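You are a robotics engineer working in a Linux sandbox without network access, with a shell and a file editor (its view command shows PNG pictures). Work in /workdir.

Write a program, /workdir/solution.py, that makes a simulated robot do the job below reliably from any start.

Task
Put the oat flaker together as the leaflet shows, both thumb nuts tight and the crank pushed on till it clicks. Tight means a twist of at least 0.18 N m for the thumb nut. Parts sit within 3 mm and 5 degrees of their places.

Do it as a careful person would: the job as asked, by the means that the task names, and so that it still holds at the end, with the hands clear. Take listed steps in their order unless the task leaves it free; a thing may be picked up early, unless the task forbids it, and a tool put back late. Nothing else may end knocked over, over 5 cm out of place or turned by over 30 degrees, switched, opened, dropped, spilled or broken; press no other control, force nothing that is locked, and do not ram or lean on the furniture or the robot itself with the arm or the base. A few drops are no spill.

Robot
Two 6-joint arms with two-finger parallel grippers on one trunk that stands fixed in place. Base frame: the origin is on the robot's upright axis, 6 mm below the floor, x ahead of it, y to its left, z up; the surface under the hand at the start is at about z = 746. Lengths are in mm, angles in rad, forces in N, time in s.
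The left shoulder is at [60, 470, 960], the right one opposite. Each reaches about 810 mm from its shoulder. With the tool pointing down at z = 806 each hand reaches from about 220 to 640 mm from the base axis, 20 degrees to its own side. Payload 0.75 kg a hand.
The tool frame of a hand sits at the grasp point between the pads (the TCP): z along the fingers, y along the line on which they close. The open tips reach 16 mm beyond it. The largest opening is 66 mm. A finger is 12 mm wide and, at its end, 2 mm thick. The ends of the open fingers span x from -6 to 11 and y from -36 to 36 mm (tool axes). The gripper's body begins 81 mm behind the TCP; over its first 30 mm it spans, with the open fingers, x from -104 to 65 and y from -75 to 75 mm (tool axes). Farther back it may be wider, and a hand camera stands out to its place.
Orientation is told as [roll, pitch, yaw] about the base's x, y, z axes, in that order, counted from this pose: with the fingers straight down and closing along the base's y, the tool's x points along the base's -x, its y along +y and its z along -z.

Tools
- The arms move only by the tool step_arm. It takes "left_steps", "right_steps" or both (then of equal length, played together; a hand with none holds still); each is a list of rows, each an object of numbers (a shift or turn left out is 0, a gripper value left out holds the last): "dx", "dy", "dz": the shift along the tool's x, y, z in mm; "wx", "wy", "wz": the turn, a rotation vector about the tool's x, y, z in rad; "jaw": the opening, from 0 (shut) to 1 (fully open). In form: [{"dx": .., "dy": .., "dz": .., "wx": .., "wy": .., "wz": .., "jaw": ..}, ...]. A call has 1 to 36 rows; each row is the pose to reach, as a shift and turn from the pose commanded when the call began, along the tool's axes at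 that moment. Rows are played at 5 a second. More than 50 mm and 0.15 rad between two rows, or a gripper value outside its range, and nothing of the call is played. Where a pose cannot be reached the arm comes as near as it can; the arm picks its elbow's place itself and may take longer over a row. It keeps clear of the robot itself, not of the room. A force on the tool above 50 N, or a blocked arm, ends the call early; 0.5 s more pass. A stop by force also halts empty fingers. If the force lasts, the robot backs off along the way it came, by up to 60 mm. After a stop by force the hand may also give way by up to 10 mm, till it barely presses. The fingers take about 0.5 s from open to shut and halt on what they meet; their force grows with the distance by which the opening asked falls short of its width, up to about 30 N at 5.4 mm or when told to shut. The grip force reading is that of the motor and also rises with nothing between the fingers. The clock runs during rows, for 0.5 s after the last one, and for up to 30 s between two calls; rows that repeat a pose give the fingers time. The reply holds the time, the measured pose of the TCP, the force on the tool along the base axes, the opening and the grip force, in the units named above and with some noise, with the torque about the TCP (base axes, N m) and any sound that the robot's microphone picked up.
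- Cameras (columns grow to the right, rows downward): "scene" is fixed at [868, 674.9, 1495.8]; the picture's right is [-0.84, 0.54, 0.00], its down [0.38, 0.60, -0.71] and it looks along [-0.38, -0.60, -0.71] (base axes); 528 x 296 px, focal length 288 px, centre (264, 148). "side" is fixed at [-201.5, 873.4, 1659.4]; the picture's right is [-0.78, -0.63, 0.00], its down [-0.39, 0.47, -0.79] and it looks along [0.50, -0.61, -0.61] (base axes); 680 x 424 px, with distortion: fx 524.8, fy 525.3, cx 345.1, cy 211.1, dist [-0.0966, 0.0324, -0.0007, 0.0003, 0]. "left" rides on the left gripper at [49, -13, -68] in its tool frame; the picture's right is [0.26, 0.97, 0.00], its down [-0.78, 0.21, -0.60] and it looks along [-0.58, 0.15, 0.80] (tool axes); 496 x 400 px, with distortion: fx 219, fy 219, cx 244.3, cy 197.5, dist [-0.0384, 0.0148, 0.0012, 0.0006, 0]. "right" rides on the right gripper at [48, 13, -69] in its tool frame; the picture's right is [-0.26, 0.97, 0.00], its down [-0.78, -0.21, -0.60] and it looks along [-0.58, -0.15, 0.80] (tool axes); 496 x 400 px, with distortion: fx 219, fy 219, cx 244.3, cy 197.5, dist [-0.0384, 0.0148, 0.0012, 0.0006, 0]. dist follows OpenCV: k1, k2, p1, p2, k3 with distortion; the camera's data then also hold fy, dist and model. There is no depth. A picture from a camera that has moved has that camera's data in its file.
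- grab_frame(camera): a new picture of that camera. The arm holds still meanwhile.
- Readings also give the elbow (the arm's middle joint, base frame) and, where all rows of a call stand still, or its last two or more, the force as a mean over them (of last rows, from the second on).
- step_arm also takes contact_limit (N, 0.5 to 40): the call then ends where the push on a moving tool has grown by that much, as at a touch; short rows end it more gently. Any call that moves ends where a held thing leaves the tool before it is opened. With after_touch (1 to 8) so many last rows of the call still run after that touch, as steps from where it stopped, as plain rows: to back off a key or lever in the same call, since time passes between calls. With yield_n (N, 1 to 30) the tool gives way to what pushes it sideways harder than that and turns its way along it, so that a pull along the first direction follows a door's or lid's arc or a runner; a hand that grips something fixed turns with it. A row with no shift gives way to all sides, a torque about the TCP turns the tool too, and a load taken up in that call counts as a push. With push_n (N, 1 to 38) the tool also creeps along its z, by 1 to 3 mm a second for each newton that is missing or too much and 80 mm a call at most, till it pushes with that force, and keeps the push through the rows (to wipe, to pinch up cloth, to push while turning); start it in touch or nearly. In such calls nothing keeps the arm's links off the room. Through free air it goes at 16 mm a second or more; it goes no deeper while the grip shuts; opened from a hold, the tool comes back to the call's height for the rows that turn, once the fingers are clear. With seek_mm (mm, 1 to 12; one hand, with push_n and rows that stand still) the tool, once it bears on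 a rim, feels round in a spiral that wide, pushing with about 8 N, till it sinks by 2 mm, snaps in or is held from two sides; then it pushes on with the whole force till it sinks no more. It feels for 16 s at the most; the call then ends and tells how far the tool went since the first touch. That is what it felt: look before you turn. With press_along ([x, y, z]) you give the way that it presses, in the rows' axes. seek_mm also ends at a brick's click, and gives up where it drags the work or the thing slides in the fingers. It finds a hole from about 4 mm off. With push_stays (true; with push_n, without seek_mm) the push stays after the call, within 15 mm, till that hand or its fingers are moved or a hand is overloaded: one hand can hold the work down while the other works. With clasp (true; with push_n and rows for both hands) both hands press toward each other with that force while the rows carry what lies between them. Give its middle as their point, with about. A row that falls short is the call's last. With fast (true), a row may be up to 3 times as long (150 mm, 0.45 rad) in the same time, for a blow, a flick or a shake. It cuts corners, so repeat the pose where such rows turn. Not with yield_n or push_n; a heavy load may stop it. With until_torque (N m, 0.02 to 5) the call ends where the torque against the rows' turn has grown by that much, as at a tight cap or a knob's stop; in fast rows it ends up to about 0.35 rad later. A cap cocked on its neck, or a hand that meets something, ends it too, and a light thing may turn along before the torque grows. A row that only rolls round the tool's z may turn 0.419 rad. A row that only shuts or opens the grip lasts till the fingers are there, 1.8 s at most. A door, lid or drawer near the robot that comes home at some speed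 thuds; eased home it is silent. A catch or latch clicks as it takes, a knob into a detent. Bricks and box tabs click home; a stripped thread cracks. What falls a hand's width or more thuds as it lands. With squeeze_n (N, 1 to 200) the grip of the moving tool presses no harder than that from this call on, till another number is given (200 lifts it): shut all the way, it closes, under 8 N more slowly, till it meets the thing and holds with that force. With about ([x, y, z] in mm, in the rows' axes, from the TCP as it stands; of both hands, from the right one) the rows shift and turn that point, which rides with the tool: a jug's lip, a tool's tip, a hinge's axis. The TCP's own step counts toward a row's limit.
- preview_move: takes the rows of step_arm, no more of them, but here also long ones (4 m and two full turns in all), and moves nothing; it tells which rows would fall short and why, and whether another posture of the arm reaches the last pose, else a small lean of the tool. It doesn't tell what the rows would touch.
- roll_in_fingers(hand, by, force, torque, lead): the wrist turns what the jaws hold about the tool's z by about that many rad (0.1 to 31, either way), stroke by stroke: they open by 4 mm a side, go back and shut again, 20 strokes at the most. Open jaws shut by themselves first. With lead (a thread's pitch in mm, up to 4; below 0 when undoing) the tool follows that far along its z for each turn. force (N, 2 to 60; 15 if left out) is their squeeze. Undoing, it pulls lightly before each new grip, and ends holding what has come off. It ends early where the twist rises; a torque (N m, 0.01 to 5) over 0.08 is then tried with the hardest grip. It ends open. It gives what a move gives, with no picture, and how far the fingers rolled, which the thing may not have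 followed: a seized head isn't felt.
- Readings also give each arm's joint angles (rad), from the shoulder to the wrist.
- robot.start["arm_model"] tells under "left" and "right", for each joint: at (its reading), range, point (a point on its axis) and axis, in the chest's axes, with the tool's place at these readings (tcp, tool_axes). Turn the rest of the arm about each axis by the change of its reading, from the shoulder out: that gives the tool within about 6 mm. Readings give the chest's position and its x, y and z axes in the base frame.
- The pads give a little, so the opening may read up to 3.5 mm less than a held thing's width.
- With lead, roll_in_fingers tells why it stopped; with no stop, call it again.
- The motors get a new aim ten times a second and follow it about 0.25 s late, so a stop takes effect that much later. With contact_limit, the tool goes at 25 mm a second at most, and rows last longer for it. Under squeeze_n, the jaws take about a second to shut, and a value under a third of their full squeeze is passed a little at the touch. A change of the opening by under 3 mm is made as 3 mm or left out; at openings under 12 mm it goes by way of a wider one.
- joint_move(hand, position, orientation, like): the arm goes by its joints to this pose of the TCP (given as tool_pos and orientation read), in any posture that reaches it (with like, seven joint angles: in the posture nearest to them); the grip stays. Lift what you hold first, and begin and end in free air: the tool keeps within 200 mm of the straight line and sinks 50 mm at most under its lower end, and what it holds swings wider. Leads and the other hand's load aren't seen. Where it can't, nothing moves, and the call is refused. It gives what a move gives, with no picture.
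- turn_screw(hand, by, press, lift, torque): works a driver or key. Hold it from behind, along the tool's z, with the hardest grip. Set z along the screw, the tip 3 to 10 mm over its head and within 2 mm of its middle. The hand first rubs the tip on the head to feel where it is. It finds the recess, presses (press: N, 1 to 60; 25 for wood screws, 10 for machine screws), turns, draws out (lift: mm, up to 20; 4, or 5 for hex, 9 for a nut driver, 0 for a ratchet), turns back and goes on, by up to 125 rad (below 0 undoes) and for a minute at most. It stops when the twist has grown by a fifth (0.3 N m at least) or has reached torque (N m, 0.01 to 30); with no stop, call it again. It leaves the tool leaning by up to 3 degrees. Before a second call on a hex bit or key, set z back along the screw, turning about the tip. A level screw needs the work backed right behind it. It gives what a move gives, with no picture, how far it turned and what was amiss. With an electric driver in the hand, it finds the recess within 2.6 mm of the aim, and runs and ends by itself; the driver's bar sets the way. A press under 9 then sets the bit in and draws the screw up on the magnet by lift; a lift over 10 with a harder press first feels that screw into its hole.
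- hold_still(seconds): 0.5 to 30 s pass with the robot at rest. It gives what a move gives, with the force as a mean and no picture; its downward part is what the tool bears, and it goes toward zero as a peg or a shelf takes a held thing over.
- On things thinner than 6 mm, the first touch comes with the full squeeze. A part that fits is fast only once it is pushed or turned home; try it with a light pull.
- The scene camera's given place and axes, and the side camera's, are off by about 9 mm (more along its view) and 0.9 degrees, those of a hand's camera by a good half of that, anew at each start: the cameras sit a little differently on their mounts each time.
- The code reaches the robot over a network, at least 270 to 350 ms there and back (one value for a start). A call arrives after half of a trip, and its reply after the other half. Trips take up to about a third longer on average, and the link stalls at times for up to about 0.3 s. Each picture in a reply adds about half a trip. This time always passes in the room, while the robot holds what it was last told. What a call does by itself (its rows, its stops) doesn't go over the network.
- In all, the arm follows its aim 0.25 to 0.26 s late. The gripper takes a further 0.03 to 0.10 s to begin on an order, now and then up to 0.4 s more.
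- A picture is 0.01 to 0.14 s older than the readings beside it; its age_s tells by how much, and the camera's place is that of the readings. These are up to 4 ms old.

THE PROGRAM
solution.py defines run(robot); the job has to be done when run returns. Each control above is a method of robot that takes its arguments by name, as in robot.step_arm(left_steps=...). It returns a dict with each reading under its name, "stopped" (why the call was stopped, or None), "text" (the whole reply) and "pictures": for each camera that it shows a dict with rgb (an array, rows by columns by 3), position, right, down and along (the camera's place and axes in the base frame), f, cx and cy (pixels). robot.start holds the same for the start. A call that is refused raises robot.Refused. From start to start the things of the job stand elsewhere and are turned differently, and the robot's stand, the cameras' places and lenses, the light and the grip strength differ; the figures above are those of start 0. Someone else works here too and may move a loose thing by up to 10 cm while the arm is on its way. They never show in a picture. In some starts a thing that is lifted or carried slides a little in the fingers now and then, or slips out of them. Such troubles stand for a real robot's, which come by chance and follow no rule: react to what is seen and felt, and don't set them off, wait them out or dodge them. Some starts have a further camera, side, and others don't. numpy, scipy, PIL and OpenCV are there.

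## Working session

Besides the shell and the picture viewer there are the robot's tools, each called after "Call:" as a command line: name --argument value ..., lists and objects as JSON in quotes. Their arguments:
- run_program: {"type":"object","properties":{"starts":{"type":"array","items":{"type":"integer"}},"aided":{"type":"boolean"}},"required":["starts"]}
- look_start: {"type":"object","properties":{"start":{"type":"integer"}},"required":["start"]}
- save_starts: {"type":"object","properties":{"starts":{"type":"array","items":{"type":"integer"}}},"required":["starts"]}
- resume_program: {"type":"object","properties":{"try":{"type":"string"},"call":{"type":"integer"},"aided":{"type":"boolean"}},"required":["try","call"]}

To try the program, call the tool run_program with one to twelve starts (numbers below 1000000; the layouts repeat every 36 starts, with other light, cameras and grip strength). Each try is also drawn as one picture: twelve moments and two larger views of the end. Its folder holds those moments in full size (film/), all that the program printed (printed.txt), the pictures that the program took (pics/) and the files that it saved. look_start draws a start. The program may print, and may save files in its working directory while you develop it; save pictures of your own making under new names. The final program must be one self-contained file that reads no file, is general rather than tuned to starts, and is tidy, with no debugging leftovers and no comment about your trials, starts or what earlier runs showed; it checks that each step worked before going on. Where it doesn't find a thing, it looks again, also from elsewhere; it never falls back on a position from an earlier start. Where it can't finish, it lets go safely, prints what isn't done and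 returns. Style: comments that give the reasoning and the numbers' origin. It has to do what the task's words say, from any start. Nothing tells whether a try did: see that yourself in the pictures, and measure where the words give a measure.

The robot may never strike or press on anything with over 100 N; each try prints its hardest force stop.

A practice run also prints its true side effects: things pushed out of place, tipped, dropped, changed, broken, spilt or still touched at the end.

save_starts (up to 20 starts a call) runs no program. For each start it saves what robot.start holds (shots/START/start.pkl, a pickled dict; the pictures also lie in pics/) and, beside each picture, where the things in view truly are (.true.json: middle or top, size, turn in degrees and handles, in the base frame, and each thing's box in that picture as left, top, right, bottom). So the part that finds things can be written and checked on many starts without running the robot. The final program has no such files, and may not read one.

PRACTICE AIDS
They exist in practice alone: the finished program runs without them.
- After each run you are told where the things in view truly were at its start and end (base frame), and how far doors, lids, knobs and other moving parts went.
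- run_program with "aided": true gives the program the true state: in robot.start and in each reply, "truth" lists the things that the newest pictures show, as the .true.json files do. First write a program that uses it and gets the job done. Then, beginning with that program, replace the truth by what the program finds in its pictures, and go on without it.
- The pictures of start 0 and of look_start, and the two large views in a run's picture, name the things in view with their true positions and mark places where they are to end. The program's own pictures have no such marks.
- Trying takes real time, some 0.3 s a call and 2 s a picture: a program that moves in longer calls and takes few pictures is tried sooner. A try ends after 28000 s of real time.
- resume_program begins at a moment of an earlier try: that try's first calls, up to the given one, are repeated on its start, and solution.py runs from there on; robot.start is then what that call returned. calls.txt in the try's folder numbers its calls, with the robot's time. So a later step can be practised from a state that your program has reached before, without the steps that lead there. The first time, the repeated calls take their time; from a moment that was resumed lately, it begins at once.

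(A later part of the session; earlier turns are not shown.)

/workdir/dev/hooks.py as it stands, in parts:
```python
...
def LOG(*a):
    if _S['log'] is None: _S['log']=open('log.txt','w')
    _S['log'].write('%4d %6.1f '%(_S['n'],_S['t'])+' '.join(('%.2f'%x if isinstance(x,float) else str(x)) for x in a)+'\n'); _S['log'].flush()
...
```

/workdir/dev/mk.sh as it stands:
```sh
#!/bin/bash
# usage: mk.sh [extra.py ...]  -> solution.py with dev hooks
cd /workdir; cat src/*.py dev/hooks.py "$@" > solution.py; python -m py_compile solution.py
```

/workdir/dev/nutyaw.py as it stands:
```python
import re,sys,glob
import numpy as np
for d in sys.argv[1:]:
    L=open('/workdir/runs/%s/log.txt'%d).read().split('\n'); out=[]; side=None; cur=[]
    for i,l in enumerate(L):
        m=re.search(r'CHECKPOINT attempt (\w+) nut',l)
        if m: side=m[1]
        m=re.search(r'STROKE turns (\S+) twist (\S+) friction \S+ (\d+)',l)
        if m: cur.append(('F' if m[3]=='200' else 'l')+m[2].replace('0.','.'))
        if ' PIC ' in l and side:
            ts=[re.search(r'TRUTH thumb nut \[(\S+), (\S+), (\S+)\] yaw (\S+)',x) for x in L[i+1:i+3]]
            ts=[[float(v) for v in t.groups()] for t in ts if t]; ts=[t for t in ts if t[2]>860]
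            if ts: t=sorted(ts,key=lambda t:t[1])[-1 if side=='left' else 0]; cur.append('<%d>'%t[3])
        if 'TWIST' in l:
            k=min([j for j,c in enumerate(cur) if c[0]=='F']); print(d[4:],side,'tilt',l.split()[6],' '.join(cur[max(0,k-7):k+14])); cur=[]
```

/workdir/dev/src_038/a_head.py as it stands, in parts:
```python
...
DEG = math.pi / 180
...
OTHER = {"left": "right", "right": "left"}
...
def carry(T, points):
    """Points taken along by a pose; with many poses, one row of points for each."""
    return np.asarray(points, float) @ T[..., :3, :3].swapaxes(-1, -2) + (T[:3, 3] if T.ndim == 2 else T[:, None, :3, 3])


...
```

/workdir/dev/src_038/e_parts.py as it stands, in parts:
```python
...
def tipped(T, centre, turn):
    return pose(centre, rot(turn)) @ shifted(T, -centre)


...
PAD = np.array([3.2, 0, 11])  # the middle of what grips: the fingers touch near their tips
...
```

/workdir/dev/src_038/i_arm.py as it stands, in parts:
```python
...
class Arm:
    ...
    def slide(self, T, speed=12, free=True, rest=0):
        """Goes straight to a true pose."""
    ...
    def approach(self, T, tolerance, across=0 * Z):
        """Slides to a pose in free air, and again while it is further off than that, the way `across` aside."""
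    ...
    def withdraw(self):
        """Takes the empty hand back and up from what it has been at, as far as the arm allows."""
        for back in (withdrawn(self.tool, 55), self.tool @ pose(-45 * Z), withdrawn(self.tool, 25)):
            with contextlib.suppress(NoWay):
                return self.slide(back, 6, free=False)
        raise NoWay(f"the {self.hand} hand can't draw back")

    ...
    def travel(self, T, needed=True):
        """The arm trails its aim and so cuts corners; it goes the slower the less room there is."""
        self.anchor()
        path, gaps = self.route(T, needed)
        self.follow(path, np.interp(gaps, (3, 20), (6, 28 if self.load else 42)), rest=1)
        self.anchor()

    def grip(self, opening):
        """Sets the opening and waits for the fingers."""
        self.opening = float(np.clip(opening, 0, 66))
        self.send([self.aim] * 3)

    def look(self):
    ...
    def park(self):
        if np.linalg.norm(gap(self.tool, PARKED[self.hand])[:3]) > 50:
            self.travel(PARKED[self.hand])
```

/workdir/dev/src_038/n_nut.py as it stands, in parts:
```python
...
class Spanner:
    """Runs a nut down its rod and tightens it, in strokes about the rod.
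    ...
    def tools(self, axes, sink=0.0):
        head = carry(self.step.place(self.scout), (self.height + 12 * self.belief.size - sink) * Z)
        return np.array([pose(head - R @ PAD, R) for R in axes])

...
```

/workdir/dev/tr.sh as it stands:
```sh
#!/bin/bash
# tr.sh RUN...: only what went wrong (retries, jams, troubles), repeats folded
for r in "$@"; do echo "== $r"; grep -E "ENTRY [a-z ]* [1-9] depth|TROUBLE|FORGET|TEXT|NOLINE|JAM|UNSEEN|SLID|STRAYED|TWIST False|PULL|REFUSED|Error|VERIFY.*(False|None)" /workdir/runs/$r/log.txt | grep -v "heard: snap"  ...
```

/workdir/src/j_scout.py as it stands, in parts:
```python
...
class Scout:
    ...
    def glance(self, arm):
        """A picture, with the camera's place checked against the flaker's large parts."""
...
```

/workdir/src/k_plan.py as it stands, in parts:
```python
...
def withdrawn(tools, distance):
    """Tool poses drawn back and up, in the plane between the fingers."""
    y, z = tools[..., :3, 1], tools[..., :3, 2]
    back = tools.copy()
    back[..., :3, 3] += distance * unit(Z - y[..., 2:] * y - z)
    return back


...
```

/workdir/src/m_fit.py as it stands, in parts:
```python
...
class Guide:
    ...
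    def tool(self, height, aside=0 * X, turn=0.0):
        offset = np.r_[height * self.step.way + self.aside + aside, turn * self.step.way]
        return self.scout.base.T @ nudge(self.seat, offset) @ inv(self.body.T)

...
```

Call:
resume_program --try "038_start47" --call 732 --aided true

```text
start 47: the program ran to its end; ended at 2011 s after 58 calls; force stops 0; side effects: none; picture: runs/043_start47/film.png
truly, at the start (base frame, mm): flaker side middle [487.0, 441.0, 808.0], turned -81.0 degrees; bearing block middle [516.0, 321.0, 763.0], turned -81.0 degrees; bearing clamp middle [441.0, 311.0, 762.0], turned -157.0 degrees; flaker side middle [496.0, 385.0, 808.0], turned -81.0 degrees; bearing block middle [321.0, 159.0, 759.0], turned 114.0 degrees; bearing clamp middle [394.0, 233.0, 762.0], turned 46.0 degrees; flake cup middle [379.0, 414.0, 779.0], turned -81.0 degrees; top plate middle [316.0, 269.0, 761.0], turned -81.0 degrees; flaker brush middle [387.0, 350.0, 809.0], turned -81.0 degrees; short roller middle [394.0, -251.0, 775.0], turned -173.0 degrees; long roller middle [466.0, -253.0, 775.0], turned -173.0 degrees; hopper middle [588.0, -202.0, 795.0], turned -83.0 degrees; hopper lid middle [573.0, -353.0, 772.0], turned -179.0 degrees; thumb nut middle [221.0, 408.0, 758.0], turned 177.0 degrees; thumb nut middle [265.0, 470.0, 758.0], turned -84.0 degrees; crank middle [439.0, -379.0, 764.0], turned 7.0 degrees
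truly, at the end (base frame, mm): flaker side middle [474.0, 83.0, 821.0], turned 101.0 degrees; bearing block middle [493.0, -21.0, 856.0], turned 101.0 degrees; bearing clamp middle [474.0, 84.0, 873.0], turned 101.0 degrees; flaker side middle [494.0, -21.0, 821.0], turned 101.0 degrees; bearing block middle [473.0, 84.0, 856.0], turned 101.0 degrees; bearing clamp middle [494.0, -20.0, 873.0], turned -79.0 degrees; flake cup middle [484.0, 32.0, 791.0], turned -24.0 degrees; top plate middle [484.0, 31.0, 887.0], turned 100.0 degrees; flaker brush middle [387.0, 349.0, 809.0], turned -81.0 degrees; short roller middle [499.0, 37.0, 860.0], turned 11.0 degrees; long roller middle [469.0, 18.0, 860.0], turned 11.0 degrees; hopper middle [588.0, -202.0, 795.0], turned -83.0 degrees; hopper lid middle [574.0, -353.0, 772.0], turned -179.0 degrees; thumb nut middle [493.0, -21.0, 902.0], turned -154.0 degrees; thumb nut middle [473.0, 84.0, 903.0], turned 161.0 degrees; crank middle [439.0, -379.0, 764.0], turned 7.0 degrees
```

```bash
cd /workdir; grep -E "UNDO|TRUTH thumb nut .4[0-9.]*, [0-9]|AXES|TEXT" runs/043_start47/log.txt | cut -c13-90 | sed -E 's/ *TRUTH thumb nut \[.*\] yaw (\S+).*/nut \1/' | awk '/UNDO/{printf "%s ",$0;next}1'
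```

```text
nut 136.00
nut 136.00
AXES 23
UNDO 8 [0. 0. 0.] torque 0.212 w 23.10 nut 135.00
UNDO 30 [0. 0. 0.] torque -0.086 w 23.10 nut 154.00
UNDO 13 [0. 0. 0.] torque 0.206 w 23.10 nut 137.00
UNDO 30 [0. 0. 4.] torque -0.063 w 23.10 nut 153.00
UNDO 12 [0. 0. 4.] torque 0.204 w 23.10 nut 136.00
UNDO 4 [0. 0. 4.] torque 0.378 w 23.40 nut 136.00
UNDO 30 [ -0.  -0. -10.] torque -0.070 w 23.10 nut 154.00
UNDO 12 [ -0.  -0. -10.] torque 0.218 w 23.10 nut 136.00
UNDO 0 [ -0.  -0. -10.] torque 0.247 w 23.40 nut 136.00
UNDO 40 [0. 0. 0.] torque -0.098 w 23.40 nut 175.00
UNDO 40 [0. 0. 0.] torque 0.077 w 23.40 nut 174.00
UNDO 10 [0. 0. 0.] torque 0.146 w 23.40 nut 144.00
UNDO -5 [0. 0. 0.] torque 0.184 w 23.40 nut 136.00
UNDO 30 [0. 0. 0.] torque -0.006 w 23.10 nut 153.00
UNDO 13 [0. 0. 0.] torque 0.199 w 23.10 nut 136.00
UNDO 8 [0. 0. 0.] torque 0.367 w 23.10 nut 136.00
UNDO 3 [0. 0. 0.] torque 0.285 w 23.40 nut 136.00
UNDO 30 [0. 0. 0.] torque -0.116 w 23.40 nut 161.00
```

```bash
cd /workdir; grep CHECKPOINT runs/038_start53/log.txt | grep -E "nut|hopper"; n=$(grep "CHECKPOINT attempt right nut" runs/038_start53/log.txt | head -1 | awk '{printf "%04d",$1}'); cat > dev/x7.py <<EOF
RESUME='/workdir/runs/038_start53/cp/$n.pkl'
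def resumed(job):
    step=[s for s in job.steps if s.name=='left nut'][0]; _S['kind']='nut'
    sp=Spanner(job.fitter,step); arm=sp.arm
    job.arms[OTHER[arm.hand]].park(); arm.opening=sp.width+12
    arm.travel(withdrawn(sp.tools(sp.axes)[sp.middle],30)); job.scout.glance(arm); arm.slide(sp.tools(sp.axes)[sp.middle],6)
    job.scout.glance(arm); LOG('AXES',len(sp.axes),sp.tilt)
    T0=sp.tools(sp.axes)[sp.middle]; c=carry(T0,PAD)
    arm.approach(T0,1); arm.grip(0)
    for a in list(range(4,81,4))+[100,80]+list(range(72,-1,-4)):
        r=arm.slide(tipped(T0,c,a*DEG*Z),12,free=False,rest=3)
        LOG('UNDO',a,'torque %.3f'%(-(r[arm.hand+'_moment']@arm.tool[:3,2])/math.cos(sp.tilt)),'w',arm.width)
        arm.look()
    arm.grip(40); arm.withdraw()
EOF
dev/mk.sh dev/x7.py
```

```text
 403  986.0 CHECKPOINT attempt left nut cpu 78
 522 1346.3 CHECKPOINT attempt right nut cpu 86
 756 2032.4 CHECKPOINT attempt hopper cpu 98
```

Call:
resume_program --try "038_start53" --call 522 --aided true

```text
start 53: the program ran to its end; ended at 1464 s after 90 calls; force stops 0; side effects: none; picture: runs/044_start53/film.png
truly, at the start (base frame, mm): flaker side middle [487.0, 454.0, 796.0], turned -80.0 degrees; bearing block middle [282.0, 158.0, 743.0], turned -81.0 degrees; bearing clamp middle [422.0, 290.0, 746.0], turned 93.0 degrees; flaker side middle [497.0, 396.0, 796.0], turned -80.0 degrees; bearing block middle [540.0, 320.0, 748.0], turned -126.0 degrees; bearing clamp middle [486.0, 250.0, 746.0], turned -74.0 degrees; flake cup middle [348.0, 413.0, 764.0], turned 105.0 degrees; top plate middle [310.0, 273.0, 745.0], turned -80.0 degrees; flaker brush middle [383.0, 358.0, 796.0], turned -80.0 degrees; short roller middle [376.0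, -265.0, 760.0], turned -165.0 degrees; long roller middle [452.0, -257.0, 760.0], turned -165.0 degrees; hopper middle [538.0, -208.0, 781.0], turned 87.0 degrees; hopper lid middle [593.0, -342.0, 757.0], turned -158.0 degrees; thumb nut middle [223.0, 346.0, 742.0], turned -57.0 degrees; thumb nut middle [434.0, 501.0, 742.0], turned 167.0 degrees; crank middle [441.0, -392.0, 749.0], turned 15.0 degrees
truly, at the end (base frame, mm): flaker side middle [488.0, -11.0, 808.0], turned -81.0 degrees; bearing block middle [488.0, -11.0, 846.0], turned 99.0 degrees; bearing clamp middle [487.0, -11.0, 864.0], turned -82.0 degrees; flaker side middle [471.0, 100.0, 808.0], turned -82.0 degrees; bearing block middle [472.0, 100.0, 846.0], turned -82.0 degrees; bearing clamp middle [472.0, 100.0, 864.0], turned 98.0 degrees; flake cup middle [480.0, 45.0, 777.0], turned -170.0 degrees; top plate middle [479.0, 46.0, 878.0], turned 99.0 degrees; flaker brush middle [383.0, 358.0, 796.0], turned -80.0 degrees; short roller middle [497.0, 44.0, 850.0], turned 8.0 degrees; long roller middle [464.0, 28.0, 850.0], turned 8.0 degrees; hopper middle [538.0, -208.0, 781.0], turned 86.0 degrees; hopper lid middle [594.0, -342.0, 757.0], turned -158.0 degrees; thumb nut middle [223.0, 346.0, 742.0], turned -57.0 degrees; thumb nut middle [471.0, 100.0, 894.0], turned 15.0 degrees; crank middle [442.0, -392.0, 749.0], turned 15.0 degrees
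```

```bash
cd /workdir; grep -E "UNDO|TRUTH thumb nut .4[0-9.]*, [0-9.]*, [89]|AXES|TEXT" runs/044_start53/log.txt | cut -c13-90 | sed -E 's/ *TRUTH thumb nut \[.*\] yaw (\S+)\.00.*/nut \1/; s/UNDO//; s/torque//' | awk '/ w /{printf "%s ",$0;next}{printf "%s |",$0}'
```

```text
nut 14 |nut 14 |AXES 29 0.00 | 4  -0.150 w 24.40 nut 14 | 8  -0.140 w 24.30 nut 14 | 12  -0.300 w 24.10 nut 14 | 16  -0.410 w 24.30 nut 15 | 20  -0.339 w 24.30 nut 19 | 24  -0.350 w 24.30 nut 23 | 28  -0.270 w 24.30 nut 27 | 32  -0.240 w 24.30 nut 31 | 36  -0.169 w 24.30 nut 35 | 40  -0.170 w 24.30 nut 39 | 44  -0.130 w 24.30 nut 43 | 48  -0.140 w 24.30 nut 48 | 52  -0.110 w 24.30 nut 52 | 56  -0.130 w 24.30 nut 55 | 60  -0.091 w 24.30 nut 60 | 64  -0.110 w 24.30 nut 64 | 68  -0.140 w 24.30 nut 68 | 72  -0.110 w 24.10 nut 72 | 76  -0.150 w 24.10 nut 76 | 80  -0.131 w 24.10 nut 80 | 100  -0.040 w 24.10 nut 101 | 80  0.100 w 24.10 nut 81 | 72  0.080 w 24.10 nut 73 | 68  0.130 w 24.10 nut 69 | 64  0.120 w 24.10 nut 65 | 60  0.090 w 24.10 nut 61 | 56  0.130 w 24.10 nut 57 | 52  0.130 w 24.10 nut 53 | 48  0.140 w 24.10 nut 50 | 44  0.110 w 24.10 nut 46 | 40  0.140 w 24.10 nut 42 | 36  0.200 w 24.10 nut 38 | 32  0.219 w 24.10 nut 35 | 28  0.280 w 24.10 nut 31 | 24  0.320 w 24.10 nut 28 | 20  0.320 w 24.10 nut 25 | 16  0.380 w 24.10 nut 22 | 12  0.410 w 24.30 nut 19 | 8  0.421 w 24.30 nut 16 | 4  0.411 w 24.60 nut 16 | 0  0.310 w 24.80 nut 15 |
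```

```bash
cd /workdir
dev/mk.sh; (python dev/dry.py 0 3 > /tmp/d1.txt 2>&1 & python dev/dry.py 5 18 > /tmp/d2.txt 2>&1; wait); cat /tmp/d1.txt /tmp/d2.txt | cut -c1-300; grep -h -E "BUG|TROUBLE" $(ls -dt /tmp/dry*/log.txt | head -2) | head
```

```text
0 ok calls 675 sim 1996 cpu 35 legs 20 []  
3 ok calls 687 sim 2013 cpu 47 legs 24 [(12.3, 'block'), (8.3, 'clamp')]  
5 ok calls 632 sim 1860 cpu 42 legs 18 [(16.0, 'block')]  
18 ok calls 641 sim 1876 cpu 36 legs 19 []  
```

Call:
run_program --starts '[36,38,39,44,46,50,52,54,56,58,59,60]' --aided true

```text
start 36: the program ran to its end; ended at 1994 s after 771 calls; force stops 0; side effects: none; picture: runs/045_start36/film.png
truly, at the start (base frame, mm): flaker side middle [587.0, 387.0, 806.0], turned -81.0 degrees; bearing block middle [622.0, 467.0, 756.0], turned 112.0 degrees; bearing clamp middle [402.0, 349.0, 759.0], turned -142.0 degrees; flaker side middle [596.0, 330.0, 806.0], turned -81.0 degrees; bearing block middle [625.0, 205.0, 760.0], turned -81.0 degrees; bearing clamp middle [487.0, 240.0, 759.0], turned 84.0 degrees; flake cup middle [479.0, 360.0, 776.0], turned -81.0 degrees; top plate middle [415.0, 216.0, 758.0], turned -81.0 degrees; flaker brush middle [486.0, 296.0, 806.0], turned -81.0 degrees; short roller middle [459.0, -298.0, 772.0], turned 178.0 degrees; long roller middle [530.0, -312.0, 772.0], turned 178.0 degrees; hopper middle [659.0, -281.0, 792.0], turned -92.0 degrees; hopper lid middle [633.0, -408.0, 769.0], turned 147.0 degrees; thumb nut middle [354.0, 437.0, 755.0], turned 75.0 degrees; thumb nut middle [450.0, 458.0, 755.0], turned 7.0 degrees; crank middle [484.0, -432.0, 761.0], turned -2.0 degrees
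truly, at the end (base frame, mm): flaker side middle [558.0, 63.0, 818.0], turned -84.0 degrees; bearing block middle [569.0, -44.0, 854.0], turned -84.0 degrees; bearing clamp middle [558.0, 63.0, 871.0], turned -84.0 degrees; flaker side middle [569.0, -44.0, 818.0], turned 96.0 degrees; bearing block middle [558.0, 62.0, 854.0], turned -83.0 degrees; bearing clamp middle [569.0, -44.0, 871.0], turned -84.0 degrees; flake cup middle [565.0, 9.0, 788.0], turned -15.0 degrees; top plate middle [565.0, 10.0, 885.0], turned 96.0 degrees; flaker brush middle [506.0, 84.0, 824.0], turned 17.0 degrees; short roller middle [581.0, 10.0, 858.0], turned 6.0 degrees; long roller middle [548.0, -7.0, 858.0], turned -174.0 degrees; hopper middle [565.0, 10.0, 919.0], turned -136.0 degrees; hopper lid middle [565.0, 10.0, 971.0], turned -100.0 degrees; thumb nut middle [570.0, -44.0, 900.0], turned -110.0 degrees; thumb nut middle [558.0, 62.0, 900.0], turned -28.0 degrees; crank middle [558.0, -96.0, 824.0], turned 13.0 degrees
The oat flaker is together

start 38: the program ran to its end; ended at 2397 s after 872 calls; force stops 0; side effects: none; picture: runs/045_start38/film.png
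truly, at the start (base frame, mm): flaker side middle [561.0, 251.0, 799.0], turned -99.0 degrees; bearing block middle [551.0, 127.0, 754.0], turned -99.0 degrees; bearing clamp middle [467.0, 146.0, 752.0], turned -87.0 degrees; flaker side middle [552.0, 195.0, 799.0], turned -99.0 degrees; bearing block middle [462.0, 73.0, 754.0], turned -117.0 degrees; bearing clamp middle [413.0, 26.0, 747.0], turned 82.0 degrees; flake cup middle [449.0, 259.0, 769.0], turned -99.0 degrees; top plate middle [344.0, 140.0, 751.0], turned -99.0 degrees; flaker brush middle [436.0, 195.0, 800.0], turned -99.0 degrees; short roller middle [251.0, -410.0, 765.0], turned 168.0 degrees; long roller middle [318.0, -436.0, 765.0], turned 168.0 degrees; hopper middle [467.0, -391.0, 785.0], turned -8.0 degrees; hopper lid middle [438.0, -534.0, 763.0], turned 10.0 degrees; thumb nut middle [450.0, 329.0, 748.0], turned 22.0 degrees; thumb nut middle [590.0, 306.0, 748.0], turned -150.0 degrees; crank middle [252.0, -547.0, 755.0], turned -12.0 degrees
truly, at the end (base frame, mm): flaker side middle [420.0, -188.0, 812.0], turned -99.0 degrees; bearing block middle [420.0, -188.0, 847.0], turned 82.0 degrees; bearing clamp middle [435.0, -82.0, 864.0], turned -98.0 degrees; flaker side middle [435.0, -82.0, 812.0], turned 82.0 degrees; bearing block middle [435.0, -82.0, 847.0], turned 82.0 degrees; bearing clamp middle [420.0, -188.0, 864.0], turned -99.0 degrees; flake cup middle [428.0, -134.0, 782.0], turned -153.0 degrees; top plate middle [428.0, -135.0, 879.0], turned -99.0 degrees; flaker brush middle [390.0, -48.0, 818.0], turned 13.0 degrees; short roller middle [444.0, -134.0, 852.0], turned -8.0 degrees; long roller middle [409.0, -145.0, 852.0], turned 172.0 degrees;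 hopper middle [428.0, -135.0, 913.0], turned -94.0 degrees; hopper lid middle [428.0, -134.0, 965.0], turned -103.0 degrees; thumb nut middle [435.0, -82.0, 894.0], turned -5.0 degrees; thumb nut middle [419.0, -187.0, 894.0], turned 94.0 degrees; crank middle [396.0, -234.0, 817.0], turned -6.0 degrees
The oat flaker is together

start 39: the program ran to its end; ended at 2427 s after 940 calls; force stops 0; side effects: none; picture: runs/045_start39/film.png
truly, at the start (base frame, mm): flaker side middle [550.0, 333.0, 789.0], turned -90.0 degrees; bearing block middle [658.0, 166.0, 740.0], turned 0.0 degrees; bearing clamp middle [538.0, 202.0, 742.0], turned 130.0 degrees; flaker side middle [550.0, 276.0, 789.0], turned -90.0 degrees; bearing block middle [428.0, 187.0, 744.0], turned 91.0 degrees; bearing clamp middle [471.0, 128.0, 742.0], turned 77.0 degrees; flake cup middle [440.0, 324.0, 759.0], turned -90.0 degrees; top plate middle [355.0, 192.0, 741.0], turned -90.0 degrees; flaker brush middle [437.0, 260.0, 789.0], turned -90.0 degrees; short roller middle [364.0, -377.0, 755.0], turned 176.0 degrees; long roller middle [434.0, -393.0, 755.0], turned 176.0 degrees; hopper middle [562.0, -367.0, 775.0], turned -94.0 degrees; hopper lid middle [575.0, -519.0, 753.0], turned 132.0 degrees; thumb nut middle [576.0, 49.0, 739.0], turned -162.0 degrees; thumb nut middle [327.0, 277.0, 743.0], turned -174.0 degrees; crank middle [384.0, -511.0, 745.0], turned -4.0 degrees
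truly, at the end (base frame, mm): flaker side middle [496.0, -60.0, 801.0], turned -89.0 degrees; bearing block middle [497.0, -167.0, 837.0], turned -90.0 degrees; bearing clamp middle [496.0, -60.0, 853.0], turned 90.0 degrees; flaker side middle [497.0, -167.0, 801.0], turned -89.0 degrees; bearing block middle [496.0, -61.0, 837.0], turned -89.0 degrees; bearing clamp middle [497.0, -167.0, 853.0], turned 90.0 degrees; flake cup middle [497.0, -113.0, 772.0], turned -10.0 degrees; top plate middle [496.0, -114.0, 868.0], turned 90.0 degrees; flaker brush middle [447.0, -35.0, 807.0], turned 105.0 degrees; short roller middle [513.0, -116.0, 841.0], turned 1.0 degrees; long roller middle [480.0, -126.0, 841.0], turned -180.0 degrees; hopper middle [496.0, -114.0, 901.0], turned 173.0 degrees; hopper lid middle [496.0, -114.0, 953.0], turned 179.0 degrees; thumb nut middle [496.0, -61.0, 883.0], turned -47.0 degrees; thumb nut middle [497.0, -166.0, 883.0], turned 29.0 degrees; crank middle [485.0, -215.0, 807.0], turned 1.0 degrees
The oat flaker is together

start 44: the program ran to its end; ended at 2472 s after 936 calls; force stops 0; side effects: none; picture: runs/045_start44/film.png
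truly, at the start (base frame, mm): flaker side middle [508.0, 402.0, 805.0], turned -73.0 degrees; bearing block middle [508.0, 492.0, 755.0], turned 103.0 degrees; bearing clamp middle [536.0, 270.0, 758.0], turned -44.0 degrees; flaker side middle [525.0, 348.0, 805.0], turned -73.0 degrees; bearing block middle [570.0, 203.0, 760.0], turned -75.0 degrees; bearing clamp middle [473.0, 198.0, 758.0], turned -73.0 degrees; flake cup middle [405.0, 360.0, 775.0], turned -73.0 degrees; top plate middle [364.0, 209.0, 757.0], turned -73.0 degrees; flaker brush middle [422.0, 298.0, 805.0], turned -73.0 degrees; short roller middle [424.0, -270.0, 771.0], turned -169.0 degrees; long roller middle [496.0, -268.0, 771.0], turned -169.0 degrees; hopper middle [582.0, -171.0, 791.0], turned 62.0 degrees; hopper lid middle [648.0, -311.0, 768.0], turned -154.0 degrees; thumb nut middle [290.0, 322.0, 760.0], turned -71.0 degrees; thumb nut middle [310.0, 449.0, 754.0], turned -76.0 degrees; crank middle [477.0, -395.0, 761.0], turned 11.0 degrees
truly, at the end (base frame, mm): flaker side middle [526.0, -32.0, 817.0], turned -85.0 degrees; bearing block middle [518.0, 74.0, 852.0], turned -86.0 degrees; bearing clamp middle [517.0, 73.0, 869.0], turned -86.0 degrees; flaker side middle [517.0, 74.0, 817.0], turned -85.0 degrees; bearing block middle [526.0, -32.0, 852.0], turned -86.0 degrees; bearing clamp middle [526.0, -32.0, 869.0], turned -85.0 degrees; flake cup middle [523.0, 21.0, 787.0], turned -7.0 degrees; top plate middle [522.0, 21.0, 883.0], turned 95.0 degrees; flaker brush middle [466.0, 96.0, 823.0], turned 109.0 degrees; short roller middle [538.0, 22.0, 857.0], turned 4.0 degrees; long roller middle [506.0, 8.0, 857.0], turned -175.0 degrees; hopper middle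 [522.0, 22.0, 917.0], turned 132.0 degrees; hopper lid middle [522.0, 22.0, 969.0], turned -166.0 degrees; thumb nut middle [517.0, 74.0, 899.0], turned -172.0 degrees; thumb nut middle [526.0, -32.0, 899.0], turned -39.0 degrees; crank middle [517.0, -81.0, 823.0], turned 5.0 degrees
The oat flaker is together

start 46: the program ran to its end; ended at 2106 s after 773 calls; force stops 0; side effects: none; picture: runs/045_start46/film.png
truly, at the start (base frame, mm): flaker side middle [480.0, 353.0, 792.0], turned -77.0 degrees; bearing block middle [517.0, 237.0, 748.0], turned -77.0 degrees; bearing clamp middle [417.0, 214.0, 746.0], turned -77.0 degrees; flaker side middle [493.0, 298.0, 792.0], turned -77.0 degrees; bearing block middle [535.0, 192.0, 748.0], turned -60.0 degrees; bearing clamp middle [431.0, 155.0, 746.0], turned -77.0 degrees; flake cup middle [328.0, 304.0, 763.0], turned -56.0 degrees; top plate middle [324.0, 173.0, 745.0], turned -77.0 degrees; flaker brush middle [388.0, 257.0, 793.0], turned -77.0 degrees; short roller middle [397.0, -229.0, 759.0], turned -164.0 degrees; long roller middle [468.0, -221.0, 759.0], turned -164.0 degrees; hopper middle [579.0, -154.0, 779.0], turned -74.0 degrees; hopper lid middle [641.0, -292.0, 756.0], turned 61.0 degrees; thumb nut middle [233.0, 207.0, 742.0], turned 146.0 degrees; thumb nut middle [230.0, 313.0, 744.0], turned -23.0 degrees; crank middle [460.0, -347.0, 749.0], turned 16.0 degrees
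truly, at the end (base frame, mm): flaker side middle [473.0, 60.0, 804.0], turned 104.0 degrees; bearing block middle [498.0, -42.0, 839.0], turned -77.0 degrees; bearing clamp middle [497.0, -42.0, 856.0], turned 103.0 degrees; flaker side middle [497.0, -41.0, 804.0], turned -77.0 degrees; bearing block middle [474.0, 60.0, 839.0], turned -77.0 degrees; bearing clamp middle [474.0, 60.0, 856.0], turned 103.0 degrees; flake cup middle [485.0, 10.0, 775.0], turned -91.0 degrees; top plate middle [485.0, 10.0, 870.0], turned 103.0 degrees; flaker brush middle [420.0, 74.0, 810.0], turned 10.0 degrees; short roller middle [502.0, 11.0, 843.0], turned 13.0 degrees; long roller middle [473.0, -8.0, 843.0], turned -167.0 degrees; hopper middle [485.0, 9.0, 903.0], turned -61.0 degrees; hopper lid middle [485.0, 10.0, 954.0], turned 106.0 degrees; thumb nut middle [473.0, 60.0, 885.0], turned -115.0 degrees; thumb nut middle [498.0, -42.0, 885.0], turned 135.0 degrees; crank middle [494.0, -94.0, 810.0], turned 15.0 degrees
The oat flaker is together

start 50: the program ran to its end; ended at 2021 s after 781 calls; force stops 1, the hardest at 50 N; side effects: none; picture: runs/045_start50/film.png
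truly, at the start (base frame, mm): flaker side middle [447.0, 263.0, 789.0], turned -92.0 degrees; bearing block middle [449.0, 136.0, 745.0], turned 156.0 degrees; bearing clamp middle [383.0, 136.0, 743.0], turned 133.0 degrees; flaker side middle [445.0, 207.0, 789.0], turned -92.0 degrees; bearing block middle [450.0, 82.0, 745.0], turned -92.0 degrees; bearing clamp middle [348.0, 86.0, 743.0], turned -92.0 degrees; flake cup middle [338.0, 257.0, 759.0], turned -92.0 degrees; top plate middle [250.0, 131.0, 742.0], turned -92.0 degrees; flaker brush middle [333.0, 195.0, 789.0], turned -92.0 degrees; short roller middle [271.0, -390.0, 756.0], turned 180.0 degrees; long roller middle [340.0, -402.0, 756.0], turned 180.0 degrees; hopper middle [465.0, -369.0, 775.0], turned -90.0 degrees; hopper lid middle [461.0, -514.0, 753.0], turned -136.0 degrees; thumb nut middle [316.0, 345.0, 739.0], turned -138.0 degrees; thumb nut middle [569.0, 267.0, 739.0], turned -72.0 degrees; crank middle [298.0, -520.0, 746.0], turned 0.0 degrees
truly, at the end (base frame, mm): flaker side middle [398.0, -66.0, 801.0], turned -91.0 degrees; bearing block middle [398.0, -66.0, 835.0], turned -91.0 degrees; bearing clamp middle [399.0, -66.0, 852.0], turned -91.0 degrees; flaker side middle [397.0, -170.0, 801.0], turned 89.0 degrees; bearing block middle [396.0, -170.0, 835.0], turned -91.0 degrees; bearing clamp middle [396.0, -170.0, 852.0], turned 89.0 degrees; flake cup middle [398.0, -119.0, 772.0], turned -14.0 degrees; top plate middle [398.0, -118.0, 866.0], turned 89.0 degrees; flaker brush middle [351.0, -40.0, 807.0], turned 24.0 degrees; short roller middle [414.0, -118.0, 839.0], turned -1.0 degrees; long roller middle [381.0, -130.0, 839.0], turned 179.0 degrees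; hopper middle [398.0, -118.0, 899.0], turned -6.0 degrees; hopper lid middle [398.0, -117.0, 949.0], turned -2.0 degrees; thumb nut middle [397.0, -170.0, 880.0], turned -117.0 degrees; thumb nut middle [399.0, -66.0, 880.0], turned 142.0 degrees; crank middle [383.0, -218.0, 806.0], turned -1.0 degrees
The oat flaker is together

start 52: the program ran to its end; ended at 2298 s after 840 calls; force stops 0; side effects: none; picture: runs/045_start52/film.png
truly, at the start (base frame, mm): flaker side middle [589.0, 330.0, 806.0], turned -90.0 degrees; bearing block middle [597.0, 210.0, 762.0], turned -90.0 degrees; bearing clamp middle [496.0, 210.0, 760.0], turned -90.0 degrees; flaker side middle [589.0, 274.0, 806.0], turned -90.0 degrees; bearing block middle [597.0, 150.0, 762.0], turned -90.0 degrees; bearing clamp middle [496.0, 150.0, 760.0], turned -90.0 degrees; flake cup middle [481.0, 321.0, 777.0], turned -90.0 degrees; top plate middle [385.0, 200.0, 759.0], turned 89.0 degrees; flaker brush middle [478.0, 258.0, 807.0], turned -90.0 degrees; short roller middle [383.0, -301.0, 773.0], turned -180.0 degrees; long roller middle [452.0, -312.0, 773.0], turned -180.0 degrees; hopper middle [536.0, -293.0, 793.0], turned 99.0 degrees; hopper lid middle [559.0, -426.0, 771.0], turned -117.0 degrees; thumb nut middle [422.0, 297.0, 761.0], turned 5.0 degrees; thumb nut middle [319.0, 193.0, 757.0], turned -155.0 degrees; crank middle [411.0, -430.0, 763.0], turned 0.0 degrees
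truly, at the end (base frame, mm): flaker side middle [507.0, -13.0, 818.0], turned -89.0 degrees; bearing block middle [508.0, -117.0, 853.0], turned -89.0 degrees; bearing clamp middle [508.0, -117.0, 869.0], turned 90.0 degrees; flaker side middle [508.0, -117.0, 818.0], turned 90.0 degrees; bearing block middle [507.0, -13.0, 853.0], turned -89.0 degrees; bearing clamp middle [507.0, -13.0, 869.0], turned -89.0 degrees; flake cup middle [508.0, -66.0, 789.0], turned -30.0 degrees; top plate middle [508.0, -65.0, 883.0], turned -89.0 degrees; flaker brush middle [460.0, 12.0, 824.0], turned 1.0 degrees; short roller middle [524.0, -62.0, 857.0], turned 1.0 degrees; long roller middle [491.0, -77.0, 857.0], turned -179.0 degrees; hopper middle [508.0, -64.0, 916.0], turned 116.0 degrees; hopper lid middle [508.0, -65.0, 967.0], turned 168.0 degrees; thumb nut middle [508.0, -117.0, 898.0], turned -21.0 degrees; thumb nut middle [508.0, -13.0, 898.0], turned -76.0 degrees; crank middle [494.0, -164.0, 824.0], turned 1.0 degrees
The oat flaker is together

start 54: the program ran to its end; ended at 2079 s after 765 calls; force stops 0; side effects: none; picture: runs/045_start54/film.png
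truly, at the start (base frame, mm): flaker side middle [570.0, 389.0, 810.0], turned -90.0 degrees; bearing block middle [580.0, 259.0, 763.0], turned -90.0 degrees; bearing clamp middle [470.0, 260.0, 761.0], turned -90.0 degrees; flaker side middle [570.0, 329.0, 810.0], turned -90.0 degrees; bearing block middle [571.0, 202.0, 763.0], turned -67.0 degrees; bearing clamp middle [439.0, 209.0, 761.0], turned -59.0 degrees; flake cup middle [453.0, 380.0, 779.0], turned -90.0 degrees; top plate middle [363.0, 240.0, 760.0], turned -90.0 degrees; flaker brush middle [450.0, 312.0, 811.0], turned -90.0 degrees; short roller middle [330.0, -306.0, 775.0], turned -178.0 degrees; long roller middle [405.0, -315.0, 775.0], turned -178.0 degrees; hopper middle [518.0, -238.0, 796.0], turned 67.0 degrees; hopper lid middle [508.0, -384.0, 772.0], turned -116.0 degrees; thumb nut middle [294.0, 219.0, 757.0], turned 136.0 degrees; thumb nut middle [342.0, 417.0, 763.0], turned 99.0 degrees; crank middle [364.0, -445.0, 764.0], turned 2.0 degrees
truly, at the end (base frame, mm): flaker side middle [493.0, -71.0, 823.0], turned 90.0 degrees; bearing block middle [493.0, 41.0, 861.0], turned -90.0 degrees; bearing clamp middle [493.0, -71.0, 879.0], turned 89.0 degrees; flaker side middle [494.0, 40.0, 823.0], turned -91.0 degrees; bearing block middle [493.0, -71.0, 861.0], turned -90.0 degrees; bearing clamp middle [493.0, 40.0, 879.0], turned -91.0 degrees; flake cup middle [493.0, -15.0, 792.0], turned -30.0 degrees; top plate middle [494.0, -15.0, 894.0], turned 90.0 degrees; flaker brush middle [442.0, 69.0, 830.0], turned 86.0 degrees; short roller middle [510.0, -15.0, 865.0], turned 0.0 degrees; long roller middle [475.0, -28.0, 865.0], turned 180.0 degrees; hopper middle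 [494.0, -15.0, 929.0], turned 126.0 degrees; hopper lid middle [494.0, -15.0, 984.0], turned 138.0 degrees; thumb nut middle [494.0, 41.0, 910.0], turned -60.0 degrees; thumb nut middle [493.0, -71.0, 910.0], turned -156.0 degrees; crank middle [479.0, -123.0, 830.0], turned 0.0 degrees
The oat flaker is together

start 56: the program ran to its end; ended at 2281 s after 884 calls; force stops 0; side effects: none; picture: runs/045_start56/film.png
truly, at the start (base frame, mm): flaker side middle [459.0, 475.0, 798.0], turned -77.0 degrees; bearing block middle [407.0, 527.0, 747.0], turned -89.0 degrees; bearing clamp middle [393.0, 329.0, 749.0], turned -77.0 degrees; flaker side middle [472.0, 418.0, 798.0], turned -77.0 degrees; bearing block middle [497.0, 366.0, 751.0], turned -108.0 degrees; bearing clamp middle [391.0, 267.0, 749.0], turned -91.0 degrees; flake cup middle [331.0, 450.0, 767.0], turned 11.0 degrees; top plate middle [296.0, 286.0, 749.0], turned -77.0 degrees; flaker brush middle [362.0, 374.0, 798.0], turned -77.0 degrees; short roller middle [383.0, -225.0, 763.0], turned -169.0 degrees; long roller middle [457.0, -223.0, 763.0], turned -169.0 degrees; hopper middle [542.0, -151.0, 784.0], turned 160.0 degrees; hopper lid middle [584.0, -301.0, 760.0], turned -31.0 degrees; thumb nut middle [201.0, 477.0, 746.0], turned 89.0 degrees; thumb nut middle [392.0, 205.0, 746.0], turned 160.0 degrees; crank middle [438.0, -354.0, 752.0], turned 11.0 degrees
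truly, at the end (base frame, mm): flaker side middle [469.0, 118.0, 810.0], turned 103.0 degrees; bearing block middle [469.0, 118.0, 847.0], turned 102.0 degrees; bearing clamp middle [493.0, 12.0, 865.0], turned 102.0 degrees; flaker side middle [493.0, 12.0, 810.0], turned 103.0 degrees; bearing block middle [492.0, 12.0, 847.0], turned -78.0 degrees; bearing clamp middle [469.0, 119.0, 865.0], turned -78.0 degrees; flake cup middle [482.0, 65.0, 780.0], turned 115.0 degrees; top plate middle [480.0, 65.0, 879.0], turned 103.0 degrees; flaker brush middle [413.0, 134.0, 817.0], turned 127.0 degrees; short roller middle [498.0, 66.0, 851.0], turned 12.0 degrees; long roller middle [466.0, 49.0, 851.0], turned -168.0 degrees; hopper middle [480.0, 65.0, 914.0], turned 102.0 degrees; hopper lid middle [481.0, 65.0, 968.0], turned 82.0 degrees; thumb nut middle [493.0, 12.0, 895.0], turned -9.0 degrees; thumb nut middle [468.0, 119.0, 895.0], turned -7.0 degrees; crank middle [486.0, -42.0, 816.0], turned -171.0 degrees
The oat flaker is together

start 58: the program ran to its end; ended at 2258 s after 862 calls; force stops 0; side effects: none; picture: runs/045_start58/film.png
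truly, at the start (base frame, mm): flaker side middle [614.0, 194.0, 799.0], turned -103.0 degrees; bearing block middle [593.0, 67.0, 752.0], turned -103.0 degrees; bearing clamp middle [488.0, 93.0, 750.0], turned -103.0 degrees; flaker side middle [600.0, 137.0, 799.0], turned -103.0 degrees; bearing block middle [578.0, 5.0, 752.0], turned -103.0 degrees; bearing clamp middle [473.0, 30.0, 750.0], turned -103.0 degrees; flake cup middle [504.0, 228.0, 768.0], turned -108.0 degrees; top plate middle [381.0, 98.0, 749.0], turned -103.0 degrees; flaker brush middle [481.0, 147.0, 799.0], turned -103.0 degrees; short roller middle [240.0, -407.0, 764.0], turned 164.0 degrees; long roller middle [308.0, -438.0, 764.0], turned 164.0 degrees; hopper middle [406.0, -422.0, 785.0], turned -5.0 degrees; hopper lid middle [413.0, -572.0, 761.0], turned -106.0 degrees; thumb nut middle [706.0, 234.0, 746.0], turned -120.0 degrees; thumb nut middle [328.0, 199.0, 746.0], turned 112.0 degrees; crank middle [231.0, -548.0, 753.0], turned -16.0 degrees
truly, at the end (base frame, mm): flaker side middle [461.0, -126.0, 812.0], turned -103.0 degrees; bearing block middle [461.0, -127.0, 849.0], turned 77.0 degrees; bearing clamp middle [435.0, -234.0, 866.0], turned 76.0 degrees; flaker side middle [435.0, -234.0, 812.0], turned 77.0 degrees; bearing block middle [436.0, -234.0, 849.0], turned 77.0 degrees; bearing clamp middle [461.0, -126.0, 866.0], turned -100.0 degrees; flake cup middle [449.0, -181.0, 781.0], turned -8.0 degrees; top plate middle [448.0, -180.0, 881.0], turned -103.0 degrees; flaker brush middle [418.0, -88.0, 818.0], turned 135.0 degrees; short roller middle [465.0, -181.0, 853.0], turned -13.0 degrees; long roller middle [429.0, -188.0, 853.0], turned 167.0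 degrees; hopper middle [448.0, -180.0, 916.0], turned -178.0 degrees; hopper lid middle [448.0, -180.0, 971.0], turned 46.0 degrees; thumb nut middle [461.0, -127.0, 897.0], turned 134.0 degrees; thumb nut middle [435.0, -234.0, 897.0], turned -47.0 degrees; crank middle [407.0, -279.0, 818.0], turned 163.0 degrees
The oat flaker is together

start 59: the program ran to its end; ended at 2102 s after 782 calls; force stops 0; side effects: none; picture: runs/045_start59/film.png
truly, at the start (base frame, mm): flaker side middle [513.0, 344.0, 790.0], turned -86.0 degrees; bearing block middle [405.0, 326.0, 746.0], turned -150.0 degrees; bearing clamp middle [367.0, 397.0, 739.0], turned 89.0 degrees; flaker side middle [517.0, 288.0, 790.0], turned -86.0 degrees; bearing block middle [545.0, 167.0, 746.0], turned -139.0 degrees; bearing clamp middle [444.0, 184.0, 744.0], turned 71.0 degrees; flake cup middle [309.0, 290.0, 761.0], turned -171.0 degrees; top plate middle [328.0, 190.0, 743.0], turned -86.0 degrees; flaker brush middle [405.0, 263.0, 791.0], turned -86.0 degrees; short roller middle [351.0, -337.0, 757.0], turned -177.0 degrees; long roller middle [422.0, -344.0, 757.0], turned -177.0 degrees; hopper middle [547.0, -302.0, 777.0], turned -87.0 degrees; hopper lid middle [530.0, -444.0, 754.0], turned -149.0 degrees; thumb nut middle [258.0, 77.0, 740.0], turned 135.0 degrees; thumb nut middle [372.0, 87.0, 740.0], turned -70.0 degrees; crank middle [388.0, -467.0, 747.0], turned 3.0 degrees
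truly, at the end (base frame, mm): flaker side middle [462.0, -6.0, 803.0], turned -85.0 degrees; bearing block middle [462.0, -5.0, 838.0], turned -85.0 degrees; bearing clamp middle [462.0, -5.0, 855.0], turned -85.0 degrees; flaker side middle [471.0, -111.0, 803.0], turned -85.0 degrees; bearing block middle [471.0, -111.0, 838.0], turned -85.0 degrees; bearing clamp middle [472.0, -111.0, 855.0], turned 94.0 degrees; flake cup middle [468.0, -59.0, 773.0], turned -78.0 degrees; top plate middle [467.0, -58.0, 869.0], turned 96.0 degrees; flaker brush middle [412.0, 16.0, 809.0], turned 97.0 degrees; short roller middle [483.0, -55.0, 842.0], turned 5.0 degrees; long roller middle [451.0, -73.0, 842.0], turned -175.0 degrees; hopper middle [467.0, -58.0, 902.0], turned -138.0 degrees; hopper lid middle [467.0, -57.0, 954.0], turned 51.0 degrees; thumb nut middle [463.0, -6.0, 884.0], turned 56.0 degrees; thumb nut middle [472.0, -111.0, 884.0], turned -130.0 degrees; crank middle [462.0, -161.0, 809.0], turned 5.0 degrees
The oat flaker is together

start 60: the program ran to its end; ended at 2323 s after 877 calls; force stops 0; side effects: none; picture: runs/045_start60/film.png
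truly, at the start (base frame, mm): flaker side middle [543.0, 251.0, 793.0], turned -93.0 degrees; bearing block middle [629.0, 263.0, 741.0], turned -173.0 degrees; bearing clamp middle [415.0, 128.0, 744.0], turned 51.0 degrees; flaker side middle [540.0, 192.0, 793.0], turned -93.0 degrees; bearing block middle [543.0, 57.0, 746.0], turned -93.0 degrees; bearing clamp middle [551.0, 118.0, 744.0], turned 73.0 degrees; flake cup middle [426.0, 247.0, 762.0], turned -93.0 degrees; top plate middle [329.0, 113.0, 743.0], turned -93.0 degrees; flaker brush middle [419.0, 180.0, 793.0], turned -93.0 degrees; short roller middle [273.0, -434.0, 757.0], turned 174.0 degrees; long roller middle [346.0, -453.0, 757.0], turned 174.0 degrees; hopper middle [483.0, -429.0, 778.0], turned -96.0 degrees; hopper lid middle [474.0, -566.0, 755.0], turned -96.0 degrees; thumb nut middle [271.0, 248.0, 740.0], turned -144.0 degrees; thumb nut middle [397.0, 318.0, 740.0], turned -17.0 degrees; crank middle [290.0, -575.0, 747.0], turned -6.0 degrees
truly, at the end (base frame, mm): flaker side middle [449.0, -95.0, 806.0], turned -94.0 degrees; bearing block middle [443.0, -205.0, 843.0], turned 87.0 degrees; bearing clamp middle [442.0, -205.0, 861.0], turned 88.0 degrees; flaker side middle [442.0, -206.0, 806.0], turned -93.0 degrees; bearing block middle [449.0, -94.0, 843.0], turned -94.0 degrees; bearing clamp middle [449.0, -95.0, 861.0], turned 86.0 degrees; flake cup middle [446.0, -150.0, 775.0], turned -143.0 degrees; top plate middle [446.0, -150.0, 876.0], turned -93.0 degrees; flaker brush middle [400.0, -64.0, 812.0], turned 5.0 degrees; short roller middle [463.0, -151.0, 847.0], turned 177.0 degrees; long roller middle [428.0, -159.0, 847.0], turned 177.0 degrees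; hopper middle [446.0, -149.0, 911.0], turned -63.0 degrees; hopper lid middle [446.0, -149.0, 966.0], turned 63.0 degrees; thumb nut middle [450.0, -94.0, 892.0], turned 22.0 degrees; thumb nut middle [442.0, -206.0, 892.0], turned 167.0 degrees; crank middle [423.0, -253.0, 812.0], turned 30.0 degrees
The oat flaker is together
```

```bash
cd /workdir; cp -r src dev/src_045; sed -i 's/|SLID|/|/' dev/tr.sh; W=520 dev/tr.sh $(cd runs; ls -d 045_start*); python dev/nuttot.py $(cd runs; ls -d 045_start*) | awk '{printf "%s%s %d/%d(%s) ", substr($1,10),$2,$6,$8-$6,$12}'; echo; grep -h "peck" runs/045_start*/log.txt | awk '{printf "%s ",$4}'; echo; grep -h BRACE runs/045_start*/log.txt | awk '{printf "%s/%s/%s ",$5,$7,$9}'
```

```text
== 045_start36
733 stopped in row 5 (left hand): the arm was blocked (hand on something outside); 734 stopped in row 5 (left hand): the arm was blocked (hand on something outside); 
== 045_start38
84 VERIFY cup None; 84 VERIFY cup None; 85 heard: thud; 87 VERIFY cup False; 87 VERIFY cup False; 90 FORGET cup; 90 !the cup is not in its seat; 407 VERIFY left clamp None; 835 UNSEEN crank [None]; 844 UNSEEN crank [None]; 
== 045_start39
408 JAM right clamp 10.09 3.00; 
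== 045_start44
361 JAM plate 7.13 0.00; 375 UNSEEN nut [None]; 376 stopped in row 5 (left hand): the held thing left the tool; 376 !the nut has left the fingers; 378 FORGET nut; 631 !the fingers closed to 12 mm on the nut; 635 NOLINE; 635 !the left arm can't go straight there; 660 UNSEEN nut [None]; 
== 045_start46

== 045_start50
295 FORGET clamp; 295 !things are not where they were; 348 stopped in row 1 (left hand): the force on the tool passed its limit at 50 N (the readings are from after the; 348 !the left arm stopped: stopped in row 1 (left hand): the force on the tool passed its limit at 50 N (the read; 
== 045_start52
185 FORGET block; 185 !things are not where they were; 225 JAM right block 40.70 23.59; 
== 045_start54
107 UNSEEN side [None]; 379 FORGET nut; 379 !things are not where they were; 
== 045_start56
124 stopped in row 7 (right hand): the held thing left the tool; 124 !the side has left the fingers; 126 FORGET side; 233 JAM right block 42.70 33.52; 357 stopped in row 7 (left hand): the held thing left the tool; 357 !the plate has left the fingers; 359 FORGET plate; 373 stopped in row 6 (left hand): the held thing left the tool; 373 !the plate has left the fingers; 375 FORGET plate; 
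== 045_start58
54 heard: thud | stopped in row 6 (left hand): the held thing left the tool; 54 !the cup has left the fingers; 56 FORGET cup; 70 heard: thud | stopped in row 12 (left hand): the held thing left the tool; 70 !the cup has left the fingers; 72 FORGET cup; 83 FORGET left tray; 83 !things are not where they were; 412 JAM plate 10.77 0.00; 
== 045_start59
144 JAM right side 121.91 107.97; 
== 045_start60

36l 2004/34(0.6) 36r 2008/32(0.69) 38l 2635/19(0.63) 38r 2637/21(0.61) 39l 2399/20(0.41) 39r 2402/17(0.34) 44l 1978/25(0.52) 44r 1988/14(0.39) 46l 2177/17(0.42) 46r 2120/20(0.4) 50l 1854/16(0.32) 50r 1851/17(0.42) 52l 2588/20(0.42) 52r 2591/20(0.37) 54l 2469/21(0.6) 54r 2465/24(0.58) 56l 2371/16(0.36) 56r 2370/22(0.43) 58l 2191/17(0.32) 58r 2175/19(0.37) 59l 2509/19(0.39) 59r 2506/19(0.47) 60l 2488/14(0.42) 60r 2488/18(0.36) 
0 0.60 -0.60 1.40 -1.40 0 0 0.60 -0.60 0 0 0 
-2.0/3.7/0.7 -2.0/1.9/1.1 -2.0/1.7/3.4 0.7/1.9/1.0 -2.0/0.7/1.1 -2.0/1.2/1.9 -2.0/1.4/0.9 -2.0/3.0/4.2 2.0/2.9/1.8 -2.0/1.7/2.8 0.7/1.6/0.3 -2.0/3.5/2.9 2.5/3.7/1.6 -2.0/3.1/4.3 2.1/2.9/1.7 -2.0/2.4/2.0 -2.0/1.5/2.6 0.5/1.5/1.1 
```

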